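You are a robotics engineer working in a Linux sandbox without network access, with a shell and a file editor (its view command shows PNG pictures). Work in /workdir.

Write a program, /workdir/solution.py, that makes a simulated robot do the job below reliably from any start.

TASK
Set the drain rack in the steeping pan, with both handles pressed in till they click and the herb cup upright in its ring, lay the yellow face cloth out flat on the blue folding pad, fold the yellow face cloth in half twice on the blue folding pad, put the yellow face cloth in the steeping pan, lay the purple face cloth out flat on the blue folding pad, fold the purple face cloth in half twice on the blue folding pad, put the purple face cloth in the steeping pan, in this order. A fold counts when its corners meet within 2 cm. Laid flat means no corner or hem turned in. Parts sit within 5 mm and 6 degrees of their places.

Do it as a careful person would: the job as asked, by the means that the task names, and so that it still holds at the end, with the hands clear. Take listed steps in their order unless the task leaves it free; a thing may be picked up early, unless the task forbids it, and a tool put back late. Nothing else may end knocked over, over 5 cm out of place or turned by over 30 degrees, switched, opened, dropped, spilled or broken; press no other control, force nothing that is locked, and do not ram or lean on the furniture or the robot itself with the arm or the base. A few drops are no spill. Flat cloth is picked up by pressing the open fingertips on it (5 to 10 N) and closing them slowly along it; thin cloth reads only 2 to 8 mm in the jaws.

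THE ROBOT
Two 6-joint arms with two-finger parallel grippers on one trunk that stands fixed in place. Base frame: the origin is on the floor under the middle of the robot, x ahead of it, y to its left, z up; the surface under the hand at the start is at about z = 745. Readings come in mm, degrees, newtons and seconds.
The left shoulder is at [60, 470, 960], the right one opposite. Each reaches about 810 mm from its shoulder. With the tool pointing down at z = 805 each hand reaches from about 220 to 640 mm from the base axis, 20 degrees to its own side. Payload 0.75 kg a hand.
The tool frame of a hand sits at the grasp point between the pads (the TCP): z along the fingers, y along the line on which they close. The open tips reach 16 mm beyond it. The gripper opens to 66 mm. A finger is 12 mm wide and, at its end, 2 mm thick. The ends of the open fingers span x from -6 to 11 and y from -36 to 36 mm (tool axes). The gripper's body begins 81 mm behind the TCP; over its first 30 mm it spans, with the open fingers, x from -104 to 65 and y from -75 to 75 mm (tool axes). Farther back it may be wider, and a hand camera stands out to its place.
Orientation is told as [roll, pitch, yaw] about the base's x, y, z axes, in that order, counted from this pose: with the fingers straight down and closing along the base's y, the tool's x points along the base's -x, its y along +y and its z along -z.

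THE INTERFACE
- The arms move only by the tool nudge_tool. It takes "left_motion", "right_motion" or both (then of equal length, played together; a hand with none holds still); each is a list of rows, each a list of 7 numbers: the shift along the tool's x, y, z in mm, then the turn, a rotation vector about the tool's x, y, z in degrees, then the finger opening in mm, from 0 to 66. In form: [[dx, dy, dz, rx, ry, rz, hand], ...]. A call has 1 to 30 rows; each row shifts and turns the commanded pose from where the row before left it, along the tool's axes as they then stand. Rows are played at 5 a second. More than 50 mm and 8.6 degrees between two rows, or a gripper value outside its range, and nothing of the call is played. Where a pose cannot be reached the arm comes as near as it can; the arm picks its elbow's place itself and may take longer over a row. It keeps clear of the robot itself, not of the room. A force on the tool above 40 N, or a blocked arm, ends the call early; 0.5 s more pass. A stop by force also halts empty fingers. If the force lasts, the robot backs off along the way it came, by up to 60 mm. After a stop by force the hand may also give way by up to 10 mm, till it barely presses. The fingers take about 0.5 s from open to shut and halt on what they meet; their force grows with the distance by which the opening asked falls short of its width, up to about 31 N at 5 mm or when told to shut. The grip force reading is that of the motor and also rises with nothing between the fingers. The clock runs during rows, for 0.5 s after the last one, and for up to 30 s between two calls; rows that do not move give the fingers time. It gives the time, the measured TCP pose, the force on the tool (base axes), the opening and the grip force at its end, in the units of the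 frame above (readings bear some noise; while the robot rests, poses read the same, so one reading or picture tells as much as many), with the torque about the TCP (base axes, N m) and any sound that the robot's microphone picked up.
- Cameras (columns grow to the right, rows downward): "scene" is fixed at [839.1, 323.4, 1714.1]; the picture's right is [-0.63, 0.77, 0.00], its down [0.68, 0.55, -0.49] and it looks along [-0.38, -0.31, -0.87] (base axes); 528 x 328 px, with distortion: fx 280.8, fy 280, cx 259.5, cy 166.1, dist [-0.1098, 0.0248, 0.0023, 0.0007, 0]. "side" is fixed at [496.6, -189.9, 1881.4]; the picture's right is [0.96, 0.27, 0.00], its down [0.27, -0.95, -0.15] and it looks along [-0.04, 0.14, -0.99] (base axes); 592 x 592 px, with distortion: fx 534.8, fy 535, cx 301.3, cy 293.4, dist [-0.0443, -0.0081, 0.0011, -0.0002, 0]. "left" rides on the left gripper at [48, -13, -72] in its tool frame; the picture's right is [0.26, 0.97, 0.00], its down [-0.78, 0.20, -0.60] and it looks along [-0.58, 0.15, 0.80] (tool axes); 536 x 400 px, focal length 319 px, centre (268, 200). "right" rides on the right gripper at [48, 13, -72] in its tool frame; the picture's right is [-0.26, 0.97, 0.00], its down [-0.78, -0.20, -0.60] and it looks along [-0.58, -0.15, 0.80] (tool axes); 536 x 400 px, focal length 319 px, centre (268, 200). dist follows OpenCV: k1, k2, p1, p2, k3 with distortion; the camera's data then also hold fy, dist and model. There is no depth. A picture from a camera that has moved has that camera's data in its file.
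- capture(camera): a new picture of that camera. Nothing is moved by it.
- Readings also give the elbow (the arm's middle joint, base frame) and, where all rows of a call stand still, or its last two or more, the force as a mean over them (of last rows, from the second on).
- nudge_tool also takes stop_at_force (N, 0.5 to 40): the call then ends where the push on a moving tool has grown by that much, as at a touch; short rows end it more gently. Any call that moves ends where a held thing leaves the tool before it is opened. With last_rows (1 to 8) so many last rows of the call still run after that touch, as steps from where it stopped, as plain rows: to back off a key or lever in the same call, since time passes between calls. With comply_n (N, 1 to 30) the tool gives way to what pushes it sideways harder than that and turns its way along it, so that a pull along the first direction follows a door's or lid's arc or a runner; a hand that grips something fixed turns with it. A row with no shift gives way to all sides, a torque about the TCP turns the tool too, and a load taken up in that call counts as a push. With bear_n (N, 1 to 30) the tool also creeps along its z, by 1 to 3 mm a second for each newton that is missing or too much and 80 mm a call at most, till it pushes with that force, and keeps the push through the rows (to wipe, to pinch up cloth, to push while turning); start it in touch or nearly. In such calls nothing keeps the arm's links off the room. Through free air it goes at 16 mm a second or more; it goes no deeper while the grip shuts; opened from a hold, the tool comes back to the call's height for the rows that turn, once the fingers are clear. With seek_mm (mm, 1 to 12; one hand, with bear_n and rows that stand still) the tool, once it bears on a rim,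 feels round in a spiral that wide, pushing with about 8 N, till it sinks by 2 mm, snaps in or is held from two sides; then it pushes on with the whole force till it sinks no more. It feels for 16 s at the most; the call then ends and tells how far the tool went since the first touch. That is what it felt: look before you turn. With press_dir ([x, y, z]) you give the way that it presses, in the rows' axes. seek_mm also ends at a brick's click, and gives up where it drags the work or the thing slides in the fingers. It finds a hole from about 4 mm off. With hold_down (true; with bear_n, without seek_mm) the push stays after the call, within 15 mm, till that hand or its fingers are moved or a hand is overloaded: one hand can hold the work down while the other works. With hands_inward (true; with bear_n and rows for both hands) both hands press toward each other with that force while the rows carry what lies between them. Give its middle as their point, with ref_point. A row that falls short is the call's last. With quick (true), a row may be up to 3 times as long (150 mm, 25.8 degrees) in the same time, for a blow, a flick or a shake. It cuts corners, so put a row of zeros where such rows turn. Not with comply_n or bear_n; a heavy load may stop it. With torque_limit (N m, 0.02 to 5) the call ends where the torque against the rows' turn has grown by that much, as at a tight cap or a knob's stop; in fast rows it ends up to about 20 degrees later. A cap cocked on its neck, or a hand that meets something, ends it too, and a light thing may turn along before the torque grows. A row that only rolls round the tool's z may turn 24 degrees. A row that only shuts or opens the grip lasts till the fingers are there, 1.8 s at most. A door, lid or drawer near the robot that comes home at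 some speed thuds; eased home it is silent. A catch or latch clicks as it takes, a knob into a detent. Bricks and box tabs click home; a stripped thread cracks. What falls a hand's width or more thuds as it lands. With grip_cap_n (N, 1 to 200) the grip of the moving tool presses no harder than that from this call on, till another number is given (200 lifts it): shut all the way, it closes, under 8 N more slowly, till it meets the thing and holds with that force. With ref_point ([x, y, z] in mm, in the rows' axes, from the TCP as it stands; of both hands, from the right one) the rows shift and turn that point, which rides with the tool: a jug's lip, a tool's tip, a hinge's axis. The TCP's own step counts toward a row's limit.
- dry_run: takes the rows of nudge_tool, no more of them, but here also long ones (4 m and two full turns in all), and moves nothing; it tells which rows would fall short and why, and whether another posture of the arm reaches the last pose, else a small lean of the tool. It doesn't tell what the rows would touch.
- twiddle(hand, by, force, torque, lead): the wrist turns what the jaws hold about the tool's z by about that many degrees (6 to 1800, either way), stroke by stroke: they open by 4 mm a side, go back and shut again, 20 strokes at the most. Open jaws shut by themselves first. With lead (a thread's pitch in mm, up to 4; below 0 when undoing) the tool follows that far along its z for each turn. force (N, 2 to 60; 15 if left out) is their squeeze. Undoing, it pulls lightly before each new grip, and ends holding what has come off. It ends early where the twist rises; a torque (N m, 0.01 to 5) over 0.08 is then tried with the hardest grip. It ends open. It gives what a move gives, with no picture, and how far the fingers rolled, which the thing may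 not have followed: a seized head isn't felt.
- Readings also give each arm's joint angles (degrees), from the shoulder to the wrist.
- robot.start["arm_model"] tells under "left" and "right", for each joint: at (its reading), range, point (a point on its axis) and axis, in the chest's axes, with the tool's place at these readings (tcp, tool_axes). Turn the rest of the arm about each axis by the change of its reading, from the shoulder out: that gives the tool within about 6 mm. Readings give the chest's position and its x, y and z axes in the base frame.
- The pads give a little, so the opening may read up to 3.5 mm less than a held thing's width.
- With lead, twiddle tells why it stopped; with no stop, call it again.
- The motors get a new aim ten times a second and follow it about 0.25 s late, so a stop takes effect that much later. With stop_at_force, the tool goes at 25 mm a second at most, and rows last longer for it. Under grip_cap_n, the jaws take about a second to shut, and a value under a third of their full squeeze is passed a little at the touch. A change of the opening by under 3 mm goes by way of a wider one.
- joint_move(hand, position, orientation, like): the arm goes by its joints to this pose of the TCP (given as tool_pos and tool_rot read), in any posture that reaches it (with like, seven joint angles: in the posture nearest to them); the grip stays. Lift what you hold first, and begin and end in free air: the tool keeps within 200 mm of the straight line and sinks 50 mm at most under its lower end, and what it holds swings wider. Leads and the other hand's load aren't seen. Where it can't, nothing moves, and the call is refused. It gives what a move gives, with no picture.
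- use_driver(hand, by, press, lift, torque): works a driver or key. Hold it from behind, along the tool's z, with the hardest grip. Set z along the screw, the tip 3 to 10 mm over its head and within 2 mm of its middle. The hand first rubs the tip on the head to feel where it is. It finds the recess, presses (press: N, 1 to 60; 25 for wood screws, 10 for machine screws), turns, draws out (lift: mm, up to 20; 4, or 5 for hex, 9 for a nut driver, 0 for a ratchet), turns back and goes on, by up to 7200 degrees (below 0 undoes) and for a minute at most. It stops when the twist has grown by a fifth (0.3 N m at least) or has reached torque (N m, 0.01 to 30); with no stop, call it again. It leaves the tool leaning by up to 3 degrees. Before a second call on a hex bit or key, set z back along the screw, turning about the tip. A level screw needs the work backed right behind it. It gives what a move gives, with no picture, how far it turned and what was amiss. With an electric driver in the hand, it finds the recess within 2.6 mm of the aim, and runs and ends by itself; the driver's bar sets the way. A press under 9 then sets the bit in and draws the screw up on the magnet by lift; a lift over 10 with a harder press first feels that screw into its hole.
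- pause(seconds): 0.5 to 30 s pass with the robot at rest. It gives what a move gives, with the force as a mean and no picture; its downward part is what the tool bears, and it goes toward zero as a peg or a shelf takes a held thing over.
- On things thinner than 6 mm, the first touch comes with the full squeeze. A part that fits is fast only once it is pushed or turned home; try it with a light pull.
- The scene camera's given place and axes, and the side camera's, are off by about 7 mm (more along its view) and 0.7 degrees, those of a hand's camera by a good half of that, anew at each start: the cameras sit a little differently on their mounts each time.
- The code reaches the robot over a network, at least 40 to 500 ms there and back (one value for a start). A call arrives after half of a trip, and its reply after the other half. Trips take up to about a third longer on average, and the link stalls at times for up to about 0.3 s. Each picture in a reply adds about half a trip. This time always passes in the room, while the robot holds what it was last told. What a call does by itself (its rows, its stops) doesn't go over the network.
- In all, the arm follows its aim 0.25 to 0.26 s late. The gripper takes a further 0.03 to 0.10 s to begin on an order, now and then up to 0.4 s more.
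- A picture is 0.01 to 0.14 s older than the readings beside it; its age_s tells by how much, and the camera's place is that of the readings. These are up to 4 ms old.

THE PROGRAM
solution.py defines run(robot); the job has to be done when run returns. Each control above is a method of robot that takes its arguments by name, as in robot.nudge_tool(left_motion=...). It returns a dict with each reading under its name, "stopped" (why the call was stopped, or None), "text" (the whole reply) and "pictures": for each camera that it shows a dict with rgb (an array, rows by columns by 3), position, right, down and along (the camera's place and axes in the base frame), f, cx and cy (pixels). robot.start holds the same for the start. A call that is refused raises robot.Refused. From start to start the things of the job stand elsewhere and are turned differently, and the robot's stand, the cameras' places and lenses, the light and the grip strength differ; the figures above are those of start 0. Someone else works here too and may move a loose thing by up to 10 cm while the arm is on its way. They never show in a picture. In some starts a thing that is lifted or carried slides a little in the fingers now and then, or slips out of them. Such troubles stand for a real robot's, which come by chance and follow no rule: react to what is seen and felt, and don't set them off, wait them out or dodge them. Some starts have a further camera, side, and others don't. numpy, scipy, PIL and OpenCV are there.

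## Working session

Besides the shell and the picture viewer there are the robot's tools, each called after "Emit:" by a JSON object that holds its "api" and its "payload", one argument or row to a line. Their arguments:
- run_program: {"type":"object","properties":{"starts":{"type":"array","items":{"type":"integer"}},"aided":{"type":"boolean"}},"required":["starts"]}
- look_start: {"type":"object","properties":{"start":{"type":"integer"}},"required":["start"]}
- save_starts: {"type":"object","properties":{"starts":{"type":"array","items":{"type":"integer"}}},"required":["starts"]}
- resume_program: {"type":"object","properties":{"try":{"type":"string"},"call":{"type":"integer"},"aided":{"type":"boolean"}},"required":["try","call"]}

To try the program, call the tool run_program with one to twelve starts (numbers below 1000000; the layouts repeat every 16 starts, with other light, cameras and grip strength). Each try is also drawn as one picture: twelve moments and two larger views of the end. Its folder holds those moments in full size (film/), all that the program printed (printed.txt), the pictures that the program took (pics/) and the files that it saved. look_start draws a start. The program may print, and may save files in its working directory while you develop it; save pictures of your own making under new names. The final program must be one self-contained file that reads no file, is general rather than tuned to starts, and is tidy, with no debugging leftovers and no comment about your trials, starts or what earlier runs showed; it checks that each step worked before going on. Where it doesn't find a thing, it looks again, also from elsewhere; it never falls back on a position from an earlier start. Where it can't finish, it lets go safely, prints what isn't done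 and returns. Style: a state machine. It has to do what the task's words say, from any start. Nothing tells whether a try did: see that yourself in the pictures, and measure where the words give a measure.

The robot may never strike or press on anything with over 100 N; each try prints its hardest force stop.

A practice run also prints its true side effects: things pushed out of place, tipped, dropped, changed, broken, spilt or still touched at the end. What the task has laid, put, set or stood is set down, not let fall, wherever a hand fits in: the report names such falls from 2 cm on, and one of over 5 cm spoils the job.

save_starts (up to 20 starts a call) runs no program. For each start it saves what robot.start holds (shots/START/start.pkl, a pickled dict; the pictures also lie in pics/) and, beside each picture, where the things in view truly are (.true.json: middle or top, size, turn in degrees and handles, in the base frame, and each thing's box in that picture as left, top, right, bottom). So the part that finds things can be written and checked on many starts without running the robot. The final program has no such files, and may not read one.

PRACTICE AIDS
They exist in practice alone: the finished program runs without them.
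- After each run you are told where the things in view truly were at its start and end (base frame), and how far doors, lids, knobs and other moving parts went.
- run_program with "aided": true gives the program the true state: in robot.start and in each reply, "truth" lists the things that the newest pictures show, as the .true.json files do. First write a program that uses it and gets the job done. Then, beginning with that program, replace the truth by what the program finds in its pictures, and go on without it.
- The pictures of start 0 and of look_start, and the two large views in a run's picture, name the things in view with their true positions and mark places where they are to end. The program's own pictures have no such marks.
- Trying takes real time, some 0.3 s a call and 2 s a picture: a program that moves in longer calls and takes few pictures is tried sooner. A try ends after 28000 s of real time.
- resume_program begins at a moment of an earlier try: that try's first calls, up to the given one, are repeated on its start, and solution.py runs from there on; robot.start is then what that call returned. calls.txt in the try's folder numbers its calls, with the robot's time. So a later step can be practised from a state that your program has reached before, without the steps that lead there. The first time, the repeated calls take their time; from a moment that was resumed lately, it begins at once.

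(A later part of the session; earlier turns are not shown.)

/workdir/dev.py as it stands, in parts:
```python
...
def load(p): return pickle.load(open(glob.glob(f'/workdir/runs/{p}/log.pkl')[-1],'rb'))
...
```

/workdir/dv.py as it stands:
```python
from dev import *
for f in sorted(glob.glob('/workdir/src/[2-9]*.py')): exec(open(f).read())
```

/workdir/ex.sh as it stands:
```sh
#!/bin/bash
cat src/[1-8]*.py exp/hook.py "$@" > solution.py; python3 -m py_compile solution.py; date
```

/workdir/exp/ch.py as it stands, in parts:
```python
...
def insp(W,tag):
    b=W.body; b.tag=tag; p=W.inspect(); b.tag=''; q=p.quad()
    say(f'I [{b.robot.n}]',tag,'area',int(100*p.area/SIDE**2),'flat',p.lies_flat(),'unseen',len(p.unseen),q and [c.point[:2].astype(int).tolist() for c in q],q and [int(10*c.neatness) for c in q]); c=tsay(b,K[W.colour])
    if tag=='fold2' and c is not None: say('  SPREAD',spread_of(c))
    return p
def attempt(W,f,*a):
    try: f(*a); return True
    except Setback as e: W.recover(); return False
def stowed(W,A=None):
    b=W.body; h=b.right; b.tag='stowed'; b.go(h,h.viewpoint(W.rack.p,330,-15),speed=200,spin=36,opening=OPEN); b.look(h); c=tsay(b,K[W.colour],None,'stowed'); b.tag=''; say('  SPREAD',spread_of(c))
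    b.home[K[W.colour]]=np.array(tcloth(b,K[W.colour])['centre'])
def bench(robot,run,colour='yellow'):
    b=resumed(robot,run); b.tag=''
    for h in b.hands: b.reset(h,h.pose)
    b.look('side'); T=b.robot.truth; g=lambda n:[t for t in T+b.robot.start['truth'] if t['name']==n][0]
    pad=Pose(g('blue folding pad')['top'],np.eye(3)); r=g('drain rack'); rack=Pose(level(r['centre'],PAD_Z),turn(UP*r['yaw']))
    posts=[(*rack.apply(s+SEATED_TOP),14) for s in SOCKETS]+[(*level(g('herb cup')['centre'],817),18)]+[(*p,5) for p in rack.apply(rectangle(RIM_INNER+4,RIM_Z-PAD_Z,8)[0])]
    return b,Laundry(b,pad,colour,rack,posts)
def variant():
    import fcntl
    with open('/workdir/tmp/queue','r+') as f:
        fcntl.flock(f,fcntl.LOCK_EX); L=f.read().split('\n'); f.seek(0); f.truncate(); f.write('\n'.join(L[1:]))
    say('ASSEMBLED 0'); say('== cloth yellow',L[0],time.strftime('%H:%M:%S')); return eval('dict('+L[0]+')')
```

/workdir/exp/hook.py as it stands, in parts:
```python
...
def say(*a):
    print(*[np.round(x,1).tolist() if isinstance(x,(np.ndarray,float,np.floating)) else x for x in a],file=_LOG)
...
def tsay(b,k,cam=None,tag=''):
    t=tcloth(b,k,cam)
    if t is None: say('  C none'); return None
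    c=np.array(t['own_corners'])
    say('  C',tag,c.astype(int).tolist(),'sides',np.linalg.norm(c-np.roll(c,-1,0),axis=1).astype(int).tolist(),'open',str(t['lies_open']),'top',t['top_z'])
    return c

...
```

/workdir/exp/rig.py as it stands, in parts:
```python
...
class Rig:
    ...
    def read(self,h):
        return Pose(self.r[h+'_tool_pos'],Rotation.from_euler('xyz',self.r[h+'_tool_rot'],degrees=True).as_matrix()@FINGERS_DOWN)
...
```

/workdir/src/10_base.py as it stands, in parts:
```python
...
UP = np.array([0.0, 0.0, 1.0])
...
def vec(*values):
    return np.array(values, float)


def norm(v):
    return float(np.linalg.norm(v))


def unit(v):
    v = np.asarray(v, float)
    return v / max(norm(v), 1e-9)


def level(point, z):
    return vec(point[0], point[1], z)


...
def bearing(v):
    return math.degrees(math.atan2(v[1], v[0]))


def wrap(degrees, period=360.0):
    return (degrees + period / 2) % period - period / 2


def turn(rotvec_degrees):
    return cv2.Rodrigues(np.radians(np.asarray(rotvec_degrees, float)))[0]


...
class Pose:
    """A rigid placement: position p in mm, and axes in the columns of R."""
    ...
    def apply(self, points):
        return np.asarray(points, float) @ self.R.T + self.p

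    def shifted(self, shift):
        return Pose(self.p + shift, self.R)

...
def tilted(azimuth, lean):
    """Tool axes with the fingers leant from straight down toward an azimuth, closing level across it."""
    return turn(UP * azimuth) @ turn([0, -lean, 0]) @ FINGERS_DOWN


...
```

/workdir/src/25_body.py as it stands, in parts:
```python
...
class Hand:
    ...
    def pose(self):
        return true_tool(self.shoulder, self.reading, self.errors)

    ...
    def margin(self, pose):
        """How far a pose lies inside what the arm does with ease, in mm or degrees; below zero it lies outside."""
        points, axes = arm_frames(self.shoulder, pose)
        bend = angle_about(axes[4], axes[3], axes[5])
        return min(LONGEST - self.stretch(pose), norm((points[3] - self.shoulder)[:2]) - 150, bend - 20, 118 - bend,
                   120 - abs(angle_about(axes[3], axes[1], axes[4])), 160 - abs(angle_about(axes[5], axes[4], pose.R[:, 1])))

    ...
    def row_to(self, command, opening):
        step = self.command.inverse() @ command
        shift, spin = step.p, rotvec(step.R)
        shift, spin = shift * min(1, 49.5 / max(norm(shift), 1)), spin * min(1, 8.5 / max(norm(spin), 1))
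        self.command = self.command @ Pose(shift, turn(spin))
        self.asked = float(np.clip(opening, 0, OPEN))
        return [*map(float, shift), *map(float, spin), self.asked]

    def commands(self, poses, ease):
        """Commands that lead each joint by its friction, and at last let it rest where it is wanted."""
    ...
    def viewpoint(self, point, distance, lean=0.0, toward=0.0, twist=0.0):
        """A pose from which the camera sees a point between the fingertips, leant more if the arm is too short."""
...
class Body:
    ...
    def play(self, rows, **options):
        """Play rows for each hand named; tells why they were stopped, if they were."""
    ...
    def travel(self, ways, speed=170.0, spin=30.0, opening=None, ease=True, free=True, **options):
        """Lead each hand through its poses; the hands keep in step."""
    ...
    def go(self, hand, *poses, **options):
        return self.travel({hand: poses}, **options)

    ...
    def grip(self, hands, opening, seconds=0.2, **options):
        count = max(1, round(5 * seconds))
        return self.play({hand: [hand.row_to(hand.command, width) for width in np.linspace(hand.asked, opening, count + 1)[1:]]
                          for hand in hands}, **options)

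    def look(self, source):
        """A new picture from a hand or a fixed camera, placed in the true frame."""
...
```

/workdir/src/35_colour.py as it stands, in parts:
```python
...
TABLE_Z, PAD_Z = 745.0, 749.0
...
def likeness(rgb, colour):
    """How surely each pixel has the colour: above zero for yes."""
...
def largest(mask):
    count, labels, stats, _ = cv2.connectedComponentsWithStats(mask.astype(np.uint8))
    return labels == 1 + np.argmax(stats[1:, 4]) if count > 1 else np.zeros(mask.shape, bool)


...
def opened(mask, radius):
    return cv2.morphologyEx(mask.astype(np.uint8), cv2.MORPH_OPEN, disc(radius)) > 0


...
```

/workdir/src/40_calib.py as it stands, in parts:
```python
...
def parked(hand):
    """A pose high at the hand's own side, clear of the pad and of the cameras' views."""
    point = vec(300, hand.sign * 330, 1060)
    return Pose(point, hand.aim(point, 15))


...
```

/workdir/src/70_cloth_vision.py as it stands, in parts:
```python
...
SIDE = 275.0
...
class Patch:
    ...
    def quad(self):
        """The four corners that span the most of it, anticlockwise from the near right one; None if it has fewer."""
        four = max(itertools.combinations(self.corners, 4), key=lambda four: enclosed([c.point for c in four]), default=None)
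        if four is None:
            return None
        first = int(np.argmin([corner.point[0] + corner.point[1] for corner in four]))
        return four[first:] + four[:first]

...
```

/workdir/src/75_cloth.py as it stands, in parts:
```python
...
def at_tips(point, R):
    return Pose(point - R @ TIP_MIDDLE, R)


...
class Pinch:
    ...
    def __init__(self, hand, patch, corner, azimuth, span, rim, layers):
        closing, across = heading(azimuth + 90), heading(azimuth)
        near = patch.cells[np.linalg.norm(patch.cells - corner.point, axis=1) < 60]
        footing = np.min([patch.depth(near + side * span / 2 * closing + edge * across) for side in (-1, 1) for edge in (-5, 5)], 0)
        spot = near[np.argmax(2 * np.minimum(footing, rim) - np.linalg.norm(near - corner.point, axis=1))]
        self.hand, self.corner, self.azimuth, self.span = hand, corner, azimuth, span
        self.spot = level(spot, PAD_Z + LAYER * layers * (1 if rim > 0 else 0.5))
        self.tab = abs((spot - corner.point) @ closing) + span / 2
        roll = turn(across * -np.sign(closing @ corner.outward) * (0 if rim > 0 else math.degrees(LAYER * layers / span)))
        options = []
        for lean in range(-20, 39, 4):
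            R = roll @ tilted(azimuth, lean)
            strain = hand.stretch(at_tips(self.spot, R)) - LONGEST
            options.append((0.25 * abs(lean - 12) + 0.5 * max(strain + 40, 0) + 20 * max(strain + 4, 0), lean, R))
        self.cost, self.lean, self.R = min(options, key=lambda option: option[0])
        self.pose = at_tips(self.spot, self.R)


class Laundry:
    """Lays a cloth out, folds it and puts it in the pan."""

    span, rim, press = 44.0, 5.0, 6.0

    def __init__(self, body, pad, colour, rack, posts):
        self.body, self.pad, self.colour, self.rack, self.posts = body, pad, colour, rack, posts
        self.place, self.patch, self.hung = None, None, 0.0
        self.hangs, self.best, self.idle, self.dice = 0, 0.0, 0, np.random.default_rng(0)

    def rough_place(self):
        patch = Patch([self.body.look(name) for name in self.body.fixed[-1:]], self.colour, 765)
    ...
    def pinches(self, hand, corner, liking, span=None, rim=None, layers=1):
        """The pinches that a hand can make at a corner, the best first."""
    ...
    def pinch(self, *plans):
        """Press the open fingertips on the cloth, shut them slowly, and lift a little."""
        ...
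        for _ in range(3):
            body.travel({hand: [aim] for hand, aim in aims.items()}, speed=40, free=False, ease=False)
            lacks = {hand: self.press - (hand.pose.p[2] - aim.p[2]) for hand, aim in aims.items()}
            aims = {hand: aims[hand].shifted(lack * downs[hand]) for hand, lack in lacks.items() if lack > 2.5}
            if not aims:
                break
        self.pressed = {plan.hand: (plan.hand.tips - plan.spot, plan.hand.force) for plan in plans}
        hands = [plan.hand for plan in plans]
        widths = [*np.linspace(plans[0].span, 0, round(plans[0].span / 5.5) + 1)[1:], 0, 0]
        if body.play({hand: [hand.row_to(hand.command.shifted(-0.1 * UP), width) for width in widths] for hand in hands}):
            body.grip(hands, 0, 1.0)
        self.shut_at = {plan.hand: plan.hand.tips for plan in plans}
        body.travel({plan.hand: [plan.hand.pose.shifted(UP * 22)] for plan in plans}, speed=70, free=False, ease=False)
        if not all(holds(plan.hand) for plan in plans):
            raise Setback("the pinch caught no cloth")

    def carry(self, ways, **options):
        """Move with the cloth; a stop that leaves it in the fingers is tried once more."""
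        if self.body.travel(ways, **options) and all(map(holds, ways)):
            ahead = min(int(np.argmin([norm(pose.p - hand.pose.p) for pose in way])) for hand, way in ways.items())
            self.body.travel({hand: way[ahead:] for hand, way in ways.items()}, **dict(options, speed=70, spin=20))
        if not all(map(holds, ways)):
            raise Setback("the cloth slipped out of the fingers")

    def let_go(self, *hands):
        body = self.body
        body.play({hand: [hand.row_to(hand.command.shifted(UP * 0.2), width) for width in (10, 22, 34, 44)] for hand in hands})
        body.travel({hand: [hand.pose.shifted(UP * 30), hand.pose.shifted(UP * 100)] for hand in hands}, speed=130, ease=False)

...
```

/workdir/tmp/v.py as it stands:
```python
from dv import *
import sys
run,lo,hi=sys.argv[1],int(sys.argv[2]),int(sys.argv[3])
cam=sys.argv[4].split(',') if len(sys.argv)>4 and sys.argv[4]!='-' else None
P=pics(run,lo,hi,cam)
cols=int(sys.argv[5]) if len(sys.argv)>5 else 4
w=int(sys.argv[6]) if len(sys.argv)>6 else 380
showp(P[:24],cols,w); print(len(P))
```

View /workdir/tmp/a.png

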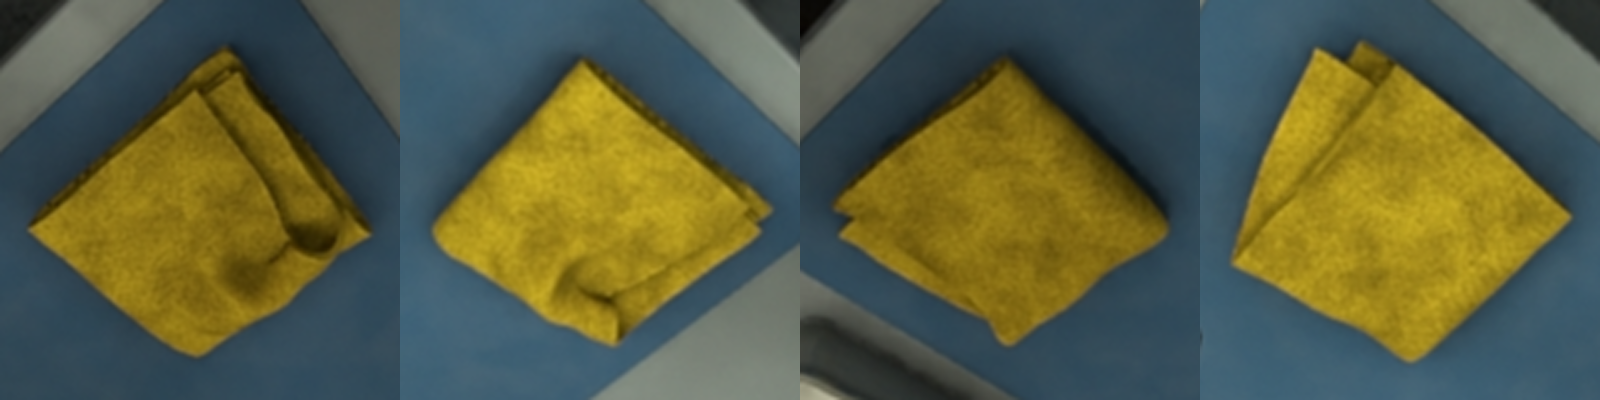

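```bash
cd /workdir; python3 - <<'E'
s=open('src/75_cloth.py').read()
old=s[s.index("        widths = [*np.linspace(plans[0].span, 0, round"):s.index("        self.shut_at =")]
new='''        widths = [*np.linspace(plans[0].span, 0, round(plans[0].span / 5.0) + 1)[1:], 0, 0]
        rows = {}
        for plan in plans:
            start = plan.hand.command
            shifts = [plan.inward * self.sweep * ((plan.span - max(width, self.jaws)) / 2 + 4 * (width > 0)) - 0.1 * k * UP for k, width in enumerate(widths[1:] + [0])]
            rows[plan.hand] = [plan.hand.row_to(start.shifted(shift), width) for shift, width in zip(shifts, widths)]
        if body.play(rows):
            body.grip(hands, 0, 1.0)
'''
s=s.replace(old,new)
s=s.replace("span, rim, press = 44.0, 5.0, 6.0","span, rim, press, sweep, jaws = 44.0, 5.0, 6.0, 0.0, 8.0")
s=s.replace("        self.tab = abs(","        self.inward = -closing * np.sign(closing @ corner.outward)\n        self.tab = abs(")
open('src/75_cloth.py','w').write(s)
E
cat > exp/b1.py <<'E'
def run(robot):
    try:
        v=variant(); b,W=bench(robot,'013'); W.__dict__.update(v)
        insp(W,'fold1'); attempt(W,W.fold_twice); insp(W,'fold2'); W.sweep=v.get('sweep2',0)
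        if 'stow_span' in v: attempt(W,W.stow,v.get('side',3),0); stowed(W)
        say(time.strftime('%H:%M:%S'))
    except Exception: say(traceback.format_exc()[-700:])
E
cat > tmp/queue <<'E'
only=('right','right'),end_span=50,end_rim=-8,sweep=1,press=4,beyond=(0,12)
only=('right','right'),end_span=46,end_rim=5,end_share=0.2,beyond=(0,0),stow_span=64,stow_rim=-10,stow_share=0.25,sweep2=1,press=4
E
./ex.sh exp/ch.py exp/b1.py
```

```text
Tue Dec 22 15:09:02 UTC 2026
```

Emit:
{"api": "resume_program", "payload": {
  "try": "013_start1",
  "call": 217,
  "aided": true
}}

```text
start 1: the program ran to its end; ended at 400 s after 23 calls; force stops 1, the hardest at 40 N; side effects: none; picture: runs/016_start1/film.png
truly, at the start (base frame, mm): drain rack middle [525.0, -59.0, 765.0], turned 135.0 degrees; herb cup middle [299.0, -431.0, 774.0], turned -85.0 degrees; lifting handle middle [352.0, -553.0, 778.0], turned 76.0 degrees; lifting handle middle [313.0, -21.0, 782.0], turned -112.0 degrees; face cloth middle [333.0, 266.0, 768.0], its own corners [[323.0, 336.0, 748.0], [282.0, 244.0, 748.0], [408.0, 188.0, 748.0], [339.0, 369.0, 763.0]], 25% lying open; blue folding pad top [445.0, -45.0, 749.0], turned 90.0 degrees; pan top [495.0, -380.0, 749.0], turned -90.0 degrees; face cloth middle [550.0, 310.0, 767.0], its own corners [[584.0, 310.0, 749.0], [512.0, 231.0, 748.0], [556.0, 407.0, 777.0], [545.0, 449.0, 751.0]], 26% lying open; steeping pan middle [495.0, -380.0, 770.0], turned -90.0 degrees
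truly, at the end (base frame, mm): drain rack middle [496.0, -380.0, 765.0], turned 90.0 degrees; herb cup middle [612.0, -313.0, 787.0], turned -97.0 degrees; lifting handle middle [616.0, -379.0, 797.0], turned 85.0 degrees; lifting handle middle [376.0, -381.0, 797.0], turned -175.0 degrees; face cloth middle [363.0, 35.0, 762.0], its own corners [[293.0, 100.0, 755.0], [297.0, 87.0, 768.0], [304.0, 111.0, 765.0], [300.0, 98.0, 760.0]], 26% lying open; blue folding pad top [445.0, -45.0, 749.0], turned 90.0 degrees; pan top [496.0, -380.0, 749.0], turned 90.0 degrees; face cloth middle [550.0, 310.0, 767.0], its own corners [[584.0, 310.0, 749.0], [512.0, 231.0, 748.0], [556.0, 407.0, 777.0], [545.0, 449.0, 751.0]], 26% lying open
```

Emit:
{"api": "resume_program", "payload": {
  "try": "013_start1",
  "call": 217,
  "aided": true
}}

```text
start 1: the program ran to its end; ended at 434 s after 35 calls; force stops 0; side effects: none; picture: runs/017_start1/film.png
truly, at the start (base frame, mm): drain rack middle [525.0, -59.0, 765.0], turned 135.0 degrees; herb cup middle [299.0, -431.0, 774.0], turned -85.0 degrees; lifting handle middle [352.0, -553.0, 778.0], turned 76.0 degrees; lifting handle middle [313.0, -21.0, 782.0], turned -112.0 degrees; face cloth middle [333.0, 266.0, 768.0], its own corners [[323.0, 336.0, 748.0], [282.0, 244.0, 748.0], [408.0, 188.0, 748.0], [339.0, 369.0, 763.0]], 25% lying open; blue folding pad top [445.0, -45.0, 749.0], turned 90.0 degrees; pan top [495.0, -380.0, 749.0], turned -90.0 degrees; face cloth middle [550.0, 310.0, 767.0], its own corners [[584.0, 310.0, 749.0], [512.0, 231.0, 748.0], [556.0, 407.0, 777.0], [545.0, 449.0, 751.0]], 26% lying open; steeping pan middle [495.0, -380.0, 770.0], turned -90.0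 degrees
truly, at the end (base frame, mm): drain rack middle [496.0, -380.0, 765.0], turned 90.0 degrees; herb cup middle [612.0, -313.0, 787.0], turned -97.0 degrees; lifting handle middle [616.0, -379.0, 797.0], turned 85.0 degrees; lifting handle middle [376.0, -381.0, 797.0], turned -175.0 degrees; face cloth middle [475.0, -411.0, 780.0], its own corners [[403.0, -347.0, 766.0], [419.0, -402.0, 821.0], [418.0, -360.0, 820.0], [412.0, -345.0, 773.0]], 26% lying open; blue folding pad top [445.0, -45.0, 749.0], turned 90.0 degrees; pan top [496.0, -380.0, 749.0], turned 90.0 degrees; face cloth middle [550.0, 310.0, 767.0], its own corners [[584.0, 310.0, 749.0], [512.0, 231.0, 748.0], [556.0, 407.0, 777.0], [545.0, 449.0, 751.0]], 26% lying open; steeping pan middle [496.0, -380.0, 770.0], turned -90.0 degrees
```

```bash
cd /workdir; ./cl 016 1 . 200| tail -n +5; ./cl 017 1 . 200| tail -n +5; cat > tmp/c.py <<'E'
from dv import *
import sys
# crops around the cloth: RUN_startN[:tag,tag]
out=[]
for a in sys.argv[1:]:
    run,tags=(a.split(':')+['fold2,stowed'])[:2]
    for f in sorted(glob.glob(f'/workdir/runs/{run}/P/*.pkl')):
        d=pickle.load(open(f,'rb'))
        if d['tag'] not in tags.split(',') or d['cam'] in('side','scene'): continue
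        im=cv2.imdecode(d['rgb'],1); col='yellow'
        m=largest(opened(likeness(im,col)>0.2,2)); ys,xs=np.nonzero(m)
        if len(xs)<50: continue
        cx,cy=(xs.min()+xs.max())//2,(ys.min()+ys.max())//2; r=max(np.ptp(xs),np.ptp(ys))//2+15
        c=cv2.resize(cv2.getRectSubPix(im,(2*int(r),2*int(r)),(float(cx),float(cy))),(260,260),interpolation=cv2.INTER_CUBIC)
        cv2.putText(c,f"{run[:3]}/{run.split('t')[-1]} {f[-8:-4]} {d['tag']}",(3,13),0,0.45,(255,255,255),1); out.append(c)
N=6
while len(out)%N and len(out)>N: out.append(np.zeros_like(out[0]))
cv2.imwrite('/workdir/tmp/a.png',np.vstack([np.hstack(out[i:i+N]) for i in range(0,len(out),N)])[...,::-1])
E
./py tmp/c.py 016_start1 017_start1
```

```text
> fold_twice [7] t=375 
 # 11 nudge_tool 383 stopped in row 3 (right hand): the force on the tool passed its limit at 40 N (the readings are from after the stop); the commanded pose is now the measured one []
 P r corner [368,-162] 88 spot [368,-144] az 4 rel 4 lean 12 off [0,-0,1] F [0,2,26] shut [0,1,2] tab 43 jaw 7
 C pinched [295,101,758 310,-171,779 304,-170,785 301,98,763] sides [273,8,268,8] open 0 top 805
 E r [371,48,773] err [1,-0,2] 7
 C held [294,100,757 322,13,787 297,53,793 300,98,761] sides [96,47,55,7] open 0 top 795
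I [22] fold2 area 25 flat False unseen 0 [306,-36 444,-25 451,90 301,100] [8,8,6,4]
 C [293,100,755 297,87,768 304,111,765 300,98,760] sides [18,25,14,8] open 0 top 791
 SPREAD 25
15:10:12
> fold_twice [7] t=375 
 P r corner [327,-163] 86 spot [328,-136] az -1 rel -1 lean 12 off [-0,-0,-0] F [-2,2,20] shut [1,0,-1] tab 50 jaw 7
 C pinched [292,101,758 295,-145,764 297,-141,786 297,101,762] sides [246,22,243,6] open 0 top 791
 E r [332,31,771] err [1,0,0] 7
 C held [291,101,758 298,19,773 300,22,783 297,101,762] sides [83,10,81,7] open 0 top 798
I [20] fold2 area 25 flat False unseen 0 [304,-38 440,-33 433,103 299,96] [8,5,9,8]
 C [291,101,758 292,24,786 282,57,792 297,101,762] sides [81,35,55,7] open 0 top 796
 SPREAD 77
> stow [20] t=402 
 P r corner [300,62] 93 spot [322,62] az 95 rel 3 lean 12 off [-0,-1,1] F [3,7,18] shut [19,5,-2] tab 53 jaw 8
 C pinched [314,95,773 320,33,807 326,65,802 315,94,787] sides [70,32,34,14] open 0 top 817
 E r [452,-378,784] err [-1,-1,0] 7
 C held [433,-344,786 439,-399,831 447,-369,822 437,-342,801] sides [71,32,35,15] open 0 top 841
 C stowed [403,-347,766 419,-402,821 418,-360,820 412,-345,773] sides [79,42,49,11] open 0 top 825
 SPREAD 57
15:12:54
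```

View /workdir/tmp/a.png

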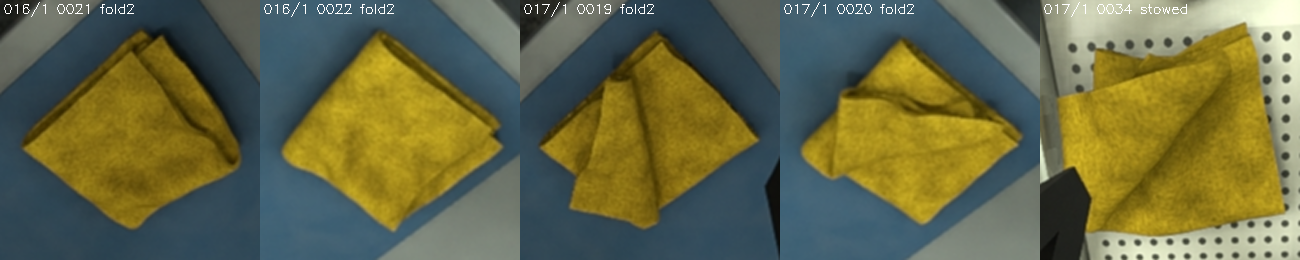

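```bash
cd /workdir; cat > exp/b2.py <<'E'
class Spot:
    def __init__(self,point,outward): self.point,self.outward,self.angle=point,outward,180
def centre_fold(self,share=0.5,off=0,roll=35,high=18,drag=45,span=50):
    b=self.body; hand=b.right; b.tag='fold_twice'
    nr,fr,fl,nl=[c.point for c in self.patch.quad()]
    along=unit(nl+fl-nr-fr)
    mid=(nr+nl)/2*(1-share)+(fr+fl)/2*share+along*off
    plan=self.pinches(hand,Spot(mid,along),lambda az:1.5*abs(wrap(az+90-bearing(along),180)),span,5,2)[0]
    az=bearing(along)-90
    plan.azimuth=az; plan.R=tilted(az,plan.lean); plan.spot=level(mid,plan.spot[2]); plan.pose=at_tips(plan.spot,plan.R)
    self.pinch(plan)
    drop=SIDE/2-span/2
    end=level(mid-along*(SIDE/4-15),PAD_Z+high); start=level(end+along*(drop+drag),PAD_Z+drop+15)
    def at(p,r): return at_tips(p,turn(np.cross(along,UP)*r)@tilted(az,max(plan.lean,18)))
    self.carry({hand:[at(level(hand.tips,PAD_Z+drop+35),0)]},speed=110)
    b.look(hand,'hung'); b.go(b.left,b.left.viewpoint(hand.tips-UP*70,330,45),speed=200,spin=36); b.look(b.left,'hung'); tsay(b,0,None,'hung'); b.go(b.left,parked(b.left),speed=200,spin=36)
    self.carry({hand:[at(start+UP*15,roll/2),at(start,roll/2),at(end+along*30+UP*8,roll),at(end,roll)]},speed=90,free=False)
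    self.let_go(hand); self.place=mid; b.tag=''
def run(robot):
    try:
        v=variant(); b,W=bench(robot,'013'); W.__dict__.update(v)
        insp(W,'fold1'); attempt(W,lambda:centre_fold(W,**v.get('cf',{}))); insp(W,'fold2'); W.sweep=v.get('sweep2',0)
        if 'stow_span' in v: attempt(W,W.stow,v.get('side',3),0); stowed(W)
        say(time.strftime('%H:%M:%S'))
    except Exception: say(traceback.format_exc()[-700:])
E
cat > tmp/queue <<'E'
cf=dict(),stow_span=64,stow_rim=-10,stow_share=0.3,sweep2=0.6,press=4
E
./ex.sh exp/ch.py exp/b2.py
```

```text
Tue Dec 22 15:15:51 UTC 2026
```

Emit:
{"api": "resume_program", "payload": {
  "try": "013_start1",
  "call": 217,
  "aided": true
}}

```text
start 1: the program ran to its end; ended at 448 s after 41 calls; force stops 0; side effects: none; picture: runs/018_start1/film.png
truly, at the start (base frame, mm): drain rack middle [525.0, -59.0, 765.0], turned 135.0 degrees; herb cup middle [299.0, -431.0, 774.0], turned -85.0 degrees; lifting handle middle [352.0, -553.0, 778.0], turned 76.0 degrees; lifting handle middle [313.0, -21.0, 782.0], turned -112.0 degrees; face cloth middle [333.0, 266.0, 768.0], its own corners [[323.0, 336.0, 748.0], [282.0, 244.0, 748.0], [408.0, 188.0, 748.0], [339.0, 369.0, 763.0]], 25% lying open; blue folding pad top [445.0, -45.0, 749.0], turned 90.0 degrees; pan top [495.0, -380.0, 749.0], turned -90.0 degrees; face cloth middle [550.0, 310.0, 767.0], its own corners [[584.0, 310.0, 749.0], [512.0, 231.0, 748.0], [556.0, 407.0, 777.0], [545.0, 449.0, 751.0]], 26% lying open; steeping pan middle [495.0, -380.0, 770.0], turned -90.0 degrees
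truly, at the end (base frame, mm): drain rack middle [496.0, -380.0, 765.0], turned 90.0 degrees; herb cup middle [612.0, -313.0, 787.0], turned -97.0 degrees; lifting handle middle [616.0, -379.0, 797.0], turned 85.0 degrees; lifting handle middle [376.0, -381.0, 797.0], turned -175.0 degrees; face cloth middle [511.0, -328.0, 779.0], its own corners [[615.0, -243.0, 753.0], [555.0, -227.0, 779.0], [414.0, -345.0, 761.0], [436.0, -327.0, 769.0]], 36% lying open; blue folding pad top [445.0, -45.0, 749.0], turned 90.0 degrees; pan top [496.0, -380.0, 749.0], turned 90.0 degrees; face cloth middle [550.0, 310.0, 767.0], its own corners [[584.0, 310.0, 749.0], [512.0, 231.0, 748.0], [556.0, 407.0, 777.0], [545.0, 449.0, 751.0]], 26% lying open; steeping pan middle [496.0, -380.0, 770.0], turned -90.0 degrees
```

```bash
cd /workdir; ./cl 018 1 . 200| tail -n +5; ./py tmp/c.py 018_start1:hung,fold2,stowed
```

```text
 # 11 nudge_tool 383 stopped in row 2 (right hand): the held thing left the tool; the commanded pose is now the measured one []
 P r corner [368,-29] 180 spot [368,-29] az 0 rel 0 lean 12 off [-0,-0,-0] F [3,8,18] shut [0,-0,1] tab 25 jaw 5
 C pinched [296,108,760 295,-162,760 287,-126,762 298,94,763] sides [270,36,220,14] open 0 top 799
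 # 17 nudge_tool 396 None ["left hand out of reach,approached as far as the arm can: row 7 (row 7: the arm can't take that pose from this posture; short by 6 mm and 1 degrees)"]
 C hung [340,106,758 337,-156,760 296,-52,791 305,-2,773] sides [262,116,53,114] open 0 top 911
 E r [368,-79,771] err [-0,3,4] 5
 C held [339,108,758 393,-64,752 275,17,763 301,42,796] sides [180,143,48,85] open 0 top 803
I [26] fold2 area 28 flat False unseen 0 [317,-98 459,40 345,102 284,13] [9,6,9,1]
 C [339,108,758 393,-64,752 275,18,762 301,42,796] sides [180,144,49,85] open 0 top 803
 SPREAD 180
> stow [26] t=411 
 P r corner [294,-20] 107 spot [314,-14] az 102 rel -3 lean 12 off [-0,-0,2] F [-2,-3,10] shut [14,2,1] tab 52 jaw 7
 C pinched [339,108,758 393,-64,752 295,11,778 303,28,807] sides [180,126,34,100] open 0 top 807
 E r [450,-379,779] err [-3,3,-4] 7
 C held [616,-245,754 556,-226,781 428,-347,778 443,-330,805] sides [68,176,35,199] open 0 top 811
 C stowed [615,-243,753 555,-227,779 414,-345,761 436,-327,769] sides [67,184,29,198] open 0 top 811
 SPREAD 225
15:18:23
```

View /workdir/tmp/a.png

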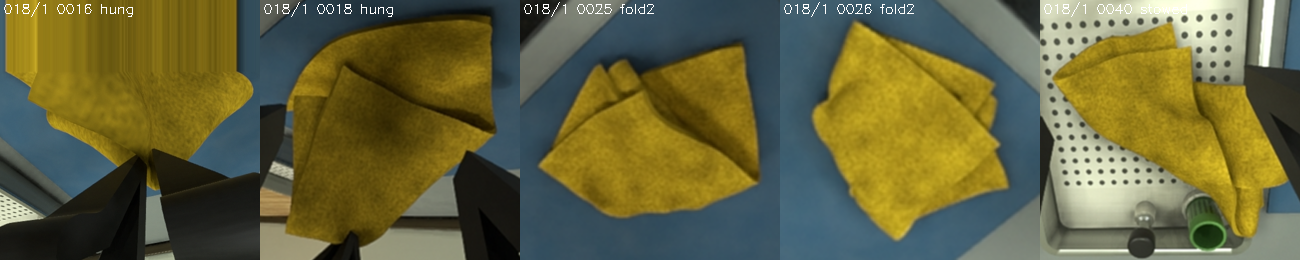

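```bash
cd /workdir; for s in 1 2 4 6; do ./cl 013 $s '^ *C ' 130 | grep -E "open (0\.9|1|0 )" | tail -2; done; grep -c "held thing left" runs/013_start*/dev.log | tr '\n' ' '; grep -h "  C .*open \(0.9[5-9]\|1.0\)" runs/013_start*/dev.log | cut -c1-170 | head -20
```

```text
 C [585,321,748 513,240,748 618,430,772 584,486,751] sides [108,218,68,165] open 0 top 801
 C pinched [585,322,748 513,242,748 622,432,773 587,488,751] sides [107,220,69,166] open 0 top 800
 C pinched [342,-100,752 536,-98,752 529,179,767 341,164,752] sides [194,277,189,264] open 0 top 781
 C held [567,-113,757 348,-103,759 332,169,759 565,166,761] sides [219,272,233,279] open 0 top 772
 C pinched [523,-65,756 315,-104,756 386,129,757 481,191,761] sides [211,243,113,259] open 0 top 784
 C held [326,-96,754 570,-108,752 576,171,752 338,160,756] sides [244,279,238,256] open 0 top 774
 C [456,-401,775 446,-402,769 466,-417,769 475,-455,761] sides [11,25,39,58] open 0 top 792
 C pinched [456,-401,775 446,-402,769 466,-417,769 475,-455,761] sides [11,25,39,58] open 0 top 792
runs/013_start0/dev.log:2 runs/013_start1/dev.log:2 runs/013_start10/dev.log:0 runs/013_start11/dev.log:1 runs/013_start2/dev.log:0 runs/013_start3/dev.log:2 runs/013_start4/dev.log:1 runs/013_start5/dev.log:0 runs/013_start6/dev.log:2 runs/013_start7/dev.log:1 runs/013_start8/dev.log:0 runs/013_start9/dev.log:1   C  [[298, 107, 768], [294, -162, 761], [569, -161, 752], [563, 116, 755]] sides [269, 275, 277, 265] open 0.98 top 768.0
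  C  [[565, 135, 752], [567, -144, 752], [291, -135, 753], [289, 122, 754]] sides [279, 276, 257, 276] open 0.97 top 769.0
  C  [[562, 142, 752], [565, -137, 752], [288, -131, 753], [287, 126, 753]] sides [279, 277, 257, 275] open 0.98 top 770.0
  C  [[286, 123, 752], [285, -128, 755], [562, -146, 752], [563, 133, 752]] sides [251, 277, 279, 277] open 0.97 top 773.0
  C pinched [[290, 124, 752], [286, -128, 755], [562, -146, 752], [560, 133, 752]] sides [252, 276, 279, 270] open 0.97 top 771.0
  C  [[290, 124, 752], [286, -128, 755], [562, -146, 752], [560, 133, 752]] sides [252, 276, 279, 270] open 0.97 top 771.0
  C  [[567, 137, 752], [564, -142, 752], [287, -132, 753], [291, 126, 754]] sides [279, 277, 258, 276] open 0.97 top 769.0
  C  [[290, -102, 752], [567, -107, 752], [562, 172, 752], [288, 161, 758]] sides [277, 279, 274, 263] open 0.97 top 763.0
  C  [[610, 124, 752], [334, 118, 752], [336, -141, 758], [609, -154, 756]] sides [276, 259, 273, 278] open 0.97 top 763.0
  C  [[340, 131, 752], [615, 139, 753], [610, -140, 752], [336, -125, 752]] sides [275, 279, 274, 256] open 0.96 top 764.0
  C  [[606, 145, 752], [336, 122, 757], [341, -133, 752], [616, -133, 752]] sides [271, 255, 275, 278] open 0.96 top 764.0
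  C  [[338, 129, 752], [612, 139, 752], [614, -139, 752], [338, -131, 752]] sides [274, 278, 276, 260] open 0.97 top 763.0
  C pinched [[338, 129, 752], [613, 133, 753], [583, -119, 752], [342, -133, 752]] sides [275, 253, 241, 262] open 0.95 top 776.0
  C  [[338, 133, 752], [338, -119, 760], [612, -134, 752], [614, 145, 752]] sides [252, 274, 279, 276] open 0.96 top 764.0
  C  [[611, 146, 752], [622, -132, 752], [351, -134, 762], [343, 126, 758]] sides [278, 271, 260, 268] open 0.97 top 762.0
  C  [[358, 129, 763], [344, -127, 763], [607, -152, 752], [624, 126, 752]] sides [256, 264, 278, 266] open 0.95 top 763.0
  C  [[612, -135, 752], [608, 144, 753], [334, 133, 752], [340, -130, 761]] sides [279, 274, 263, 272] open 0.98 top 764.0
```

```bash
cd /workdir; cat > exp/b3.py <<'E'
def shovel(self,hand,edge,inward,rho=45,span=40,push=28,press=2,lean=0):
    b=self.body
    across=np.cross(inward,UP)
    az=min((bearing(across),bearing(-across)),key=lambda a:abs(wrap(a-bearing(edge-hand.shoulder))))
    R=turn(across*rho)@tilted(az,lean)
    sign=-np.sign(R[:,1]@inward)
    def at(p,w): return Pose(p-R@vec(2.5,sign*(w/2+1.5),17),R)
    p0=level(edge-inward*12,PAD_Z+1)
    ways={h:[parked(h)]*2 for h in b.hands}; ways[hand]=[at(p0+UP*70,span),at(p0+UP*18,span)]
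    b.travel(ways,speed=200,spin=38,opening=span); b.travel({hand:[at(p0+UP*6,span)]},speed=60,free=False)
    def tip(): return hand.pose.apply(vec(2.5,sign*(hand.opening/2+1.5),17))
    b.travel({hand:[at(p0-UP*press,span)]},speed=30,free=False)
    say('  S touch',tip()-p0,hand.force)
    st=b.travel({hand:[at(p0-UP*press+inward*(12+push),span)]},speed=25,free=False,ease=False); b.look(hand,'hung')
    say('  S pushed',tip()-p0,hand.force,st); tsay(b,0,None,'pushed')
    p1=tip(); ws=[*np.linspace(span,0,9)[1:],0,0]
    cmds=hand.commands([at(p1+UP*(1+k*0.8),max(w,8)) for k,w in enumerate(ws)],False)
    st=b.play({hand:[hand.row_to(c,w) for c,w in zip(cmds,ws)]})
    if st: b.grip([hand],0,0.6)
    say('  S shut',tip()-p0,hand.force,hand.opening,st); shut=hand.tips
    b.travel({hand:[hand.pose.shifted(UP*25+inward*8)]},speed=60,free=False); b.look(hand,'hung'); say('  S lifted',hand.opening); tsay(b,0,None,'lifted')
    return R,shut
def shovel_fold(self,share=0.5,tab=18,high=22,**k):
    b=self.body; hand=b.left; b.tag='fold_twice'
    nr,fr,fl,nl=[c.point for c in self.patch.quad()]
    a,z=nl+(fl-nl)*share,nr+(fr-nr)*share; inward=unit(z-a)
    R,shut=shovel(self,hand,a,inward,**k)
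    start=level(a+inward*tab,PAD_Z+high); target=level(z-inward*tab,PAD_Z+high)
    R2=turn(np.cross(inward,UP)*-5)@R
    way=[at_tips(start+(target-start)*(1-math.cos(t))/2+UP*0.85*norm(target-start)/2*math.sin(t),R2) for t in np.radians([45,65,90,115,140,162,180])]
    say('margins',[int(hand.margin(p)) for p in way])
    self.carry({hand:way},speed=90,spin=30,free=False); self.let_go(hand); self.place=(z*3+a)/4; b.tag=''
def run(robot):
    try:
        v=variant(); b,W=bench(robot,'013'); W.__dict__.update(v)
        insp(W,'fold1'); attempt(W,lambda:shovel_fold(W,**v.get('cf',{}))); insp(W,'fold2')
        say(time.strftime('%H:%M:%S'))
    except Exception: say(traceback.format_exc()[-700:])
E
cat > tmp/queue <<'E'
cf=dict(lean=15)
E
./ex.sh exp/ch.py exp/b3.py
```

```text
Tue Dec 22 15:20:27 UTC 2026
```

Emit:
{"api": "resume_program", "payload": {
  "try": "013_start1",
  "call": 217,
  "aided": true
}}

```text
start 1: the program ran to its end; ended at 403 s after 23 calls; force stops 1, the hardest at 40 N; side effects: none; picture: runs/019_start1/film.png
truly, at the start (base frame, mm): drain rack middle [525.0, -59.0, 765.0], turned 135.0 degrees; herb cup middle [299.0, -431.0, 774.0], turned -85.0 degrees; lifting handle middle [352.0, -553.0, 778.0], turned 76.0 degrees; lifting handle middle [313.0, -21.0, 782.0], turned -112.0 degrees; face cloth middle [333.0, 266.0, 768.0], its own corners [[323.0, 336.0, 748.0], [282.0, 244.0, 748.0], [408.0, 188.0, 748.0], [339.0, 369.0, 763.0]], 25% lying open; blue folding pad top [445.0, -45.0, 749.0], turned 90.0 degrees; pan top [495.0, -380.0, 749.0], turned -90.0 degrees; face cloth middle [550.0, 310.0, 767.0], its own corners [[584.0, 310.0, 749.0], [512.0, 231.0, 748.0], [556.0, 407.0, 777.0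], [545.0, 449.0, 751.0]], 26% lying open; steeping pan middle [495.0, -380.0, 770.0], turned -90.0 degrees
truly, at the end (base frame, mm): drain rack middle [496.0, -380.0, 765.0], turned 90.0 degrees; herb cup middle [612.0, -313.0, 787.0], turned -97.0 degrees; lifting handle middle [616.0, -379.0, 797.0], turned 85.0 degrees; lifting handle middle [376.0, -381.0, 797.0], turned -175.0 degrees; face cloth middle [359.0, -115.0, 761.0], its own corners [[288.0, -180.0, 756.0], [294.0, -163.0, 754.0], [291.0, -155.0, 758.0], [300.0, -209.0, 753.0]], 30% lying open; blue folding pad top [445.0, -45.0, 749.0], turned 90.0 degrees; pan top [496.0, -380.0, 749.0], turned 90.0 degrees; face cloth middle [550.0, 310.0, 767.0], its own corners [[584.0, 310.0, 749.0], [512.0, 231.0, 748.0], [556.0, 407.0, 777.0], [545.0, 449.0, 751.0]], 26% lying open
```

```bash
cd /workdir; ./cl 019 1 . 200| tail -n +5; ./py tmp/v.py 019_start1 8 99 - 3 450
```

```text
 S touch [2,-1,1] [-0,0,7]
 # 11 nudge_tool 385 stopped in row 8 (left hand): the force on the tool passed its limit at 40 N (the readings are from after the stop); the commanded pose is now the measured one []
 S pushed [9,-31,1] [1,-2,-1] stopped in row 8 (left hand): the force on the tool passed its limit at 40 N (the readings are from after the stop); the commanded pose is now the measured one
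 C pushed [300,110,757 295,-163,758 293,-157,768 310,111,758] sides [273,11,268,10] open 0 top 777
 S shut [9,-31,10] [3,-2,-10] 7 None
 S lifted 7
 C lifted [315,111,761 295,-163,759 293,-155,766 326,111,767] sides [274,10,268,12] open 0 top 807
margins [-6,-5,-2,0,1,0,-1]
 E l [369,-145,779] err [1,-0,7] 7
 C held [302,-107,780 294,-163,756 291,-154,760 308,-112,784] sides [61,10,51,8] open 0 top 795
I [22] fold2 area 28 flat False unseen 0 [311,-210 432,-199 440,-56 305,-44] [2,6,8,9]
 C [288,-180,756 294,-163,754 291,-155,758 300,-209,753] sides [18,9,54,31] open 0 top 777
 SPREAD 54
15:21:26
5
```

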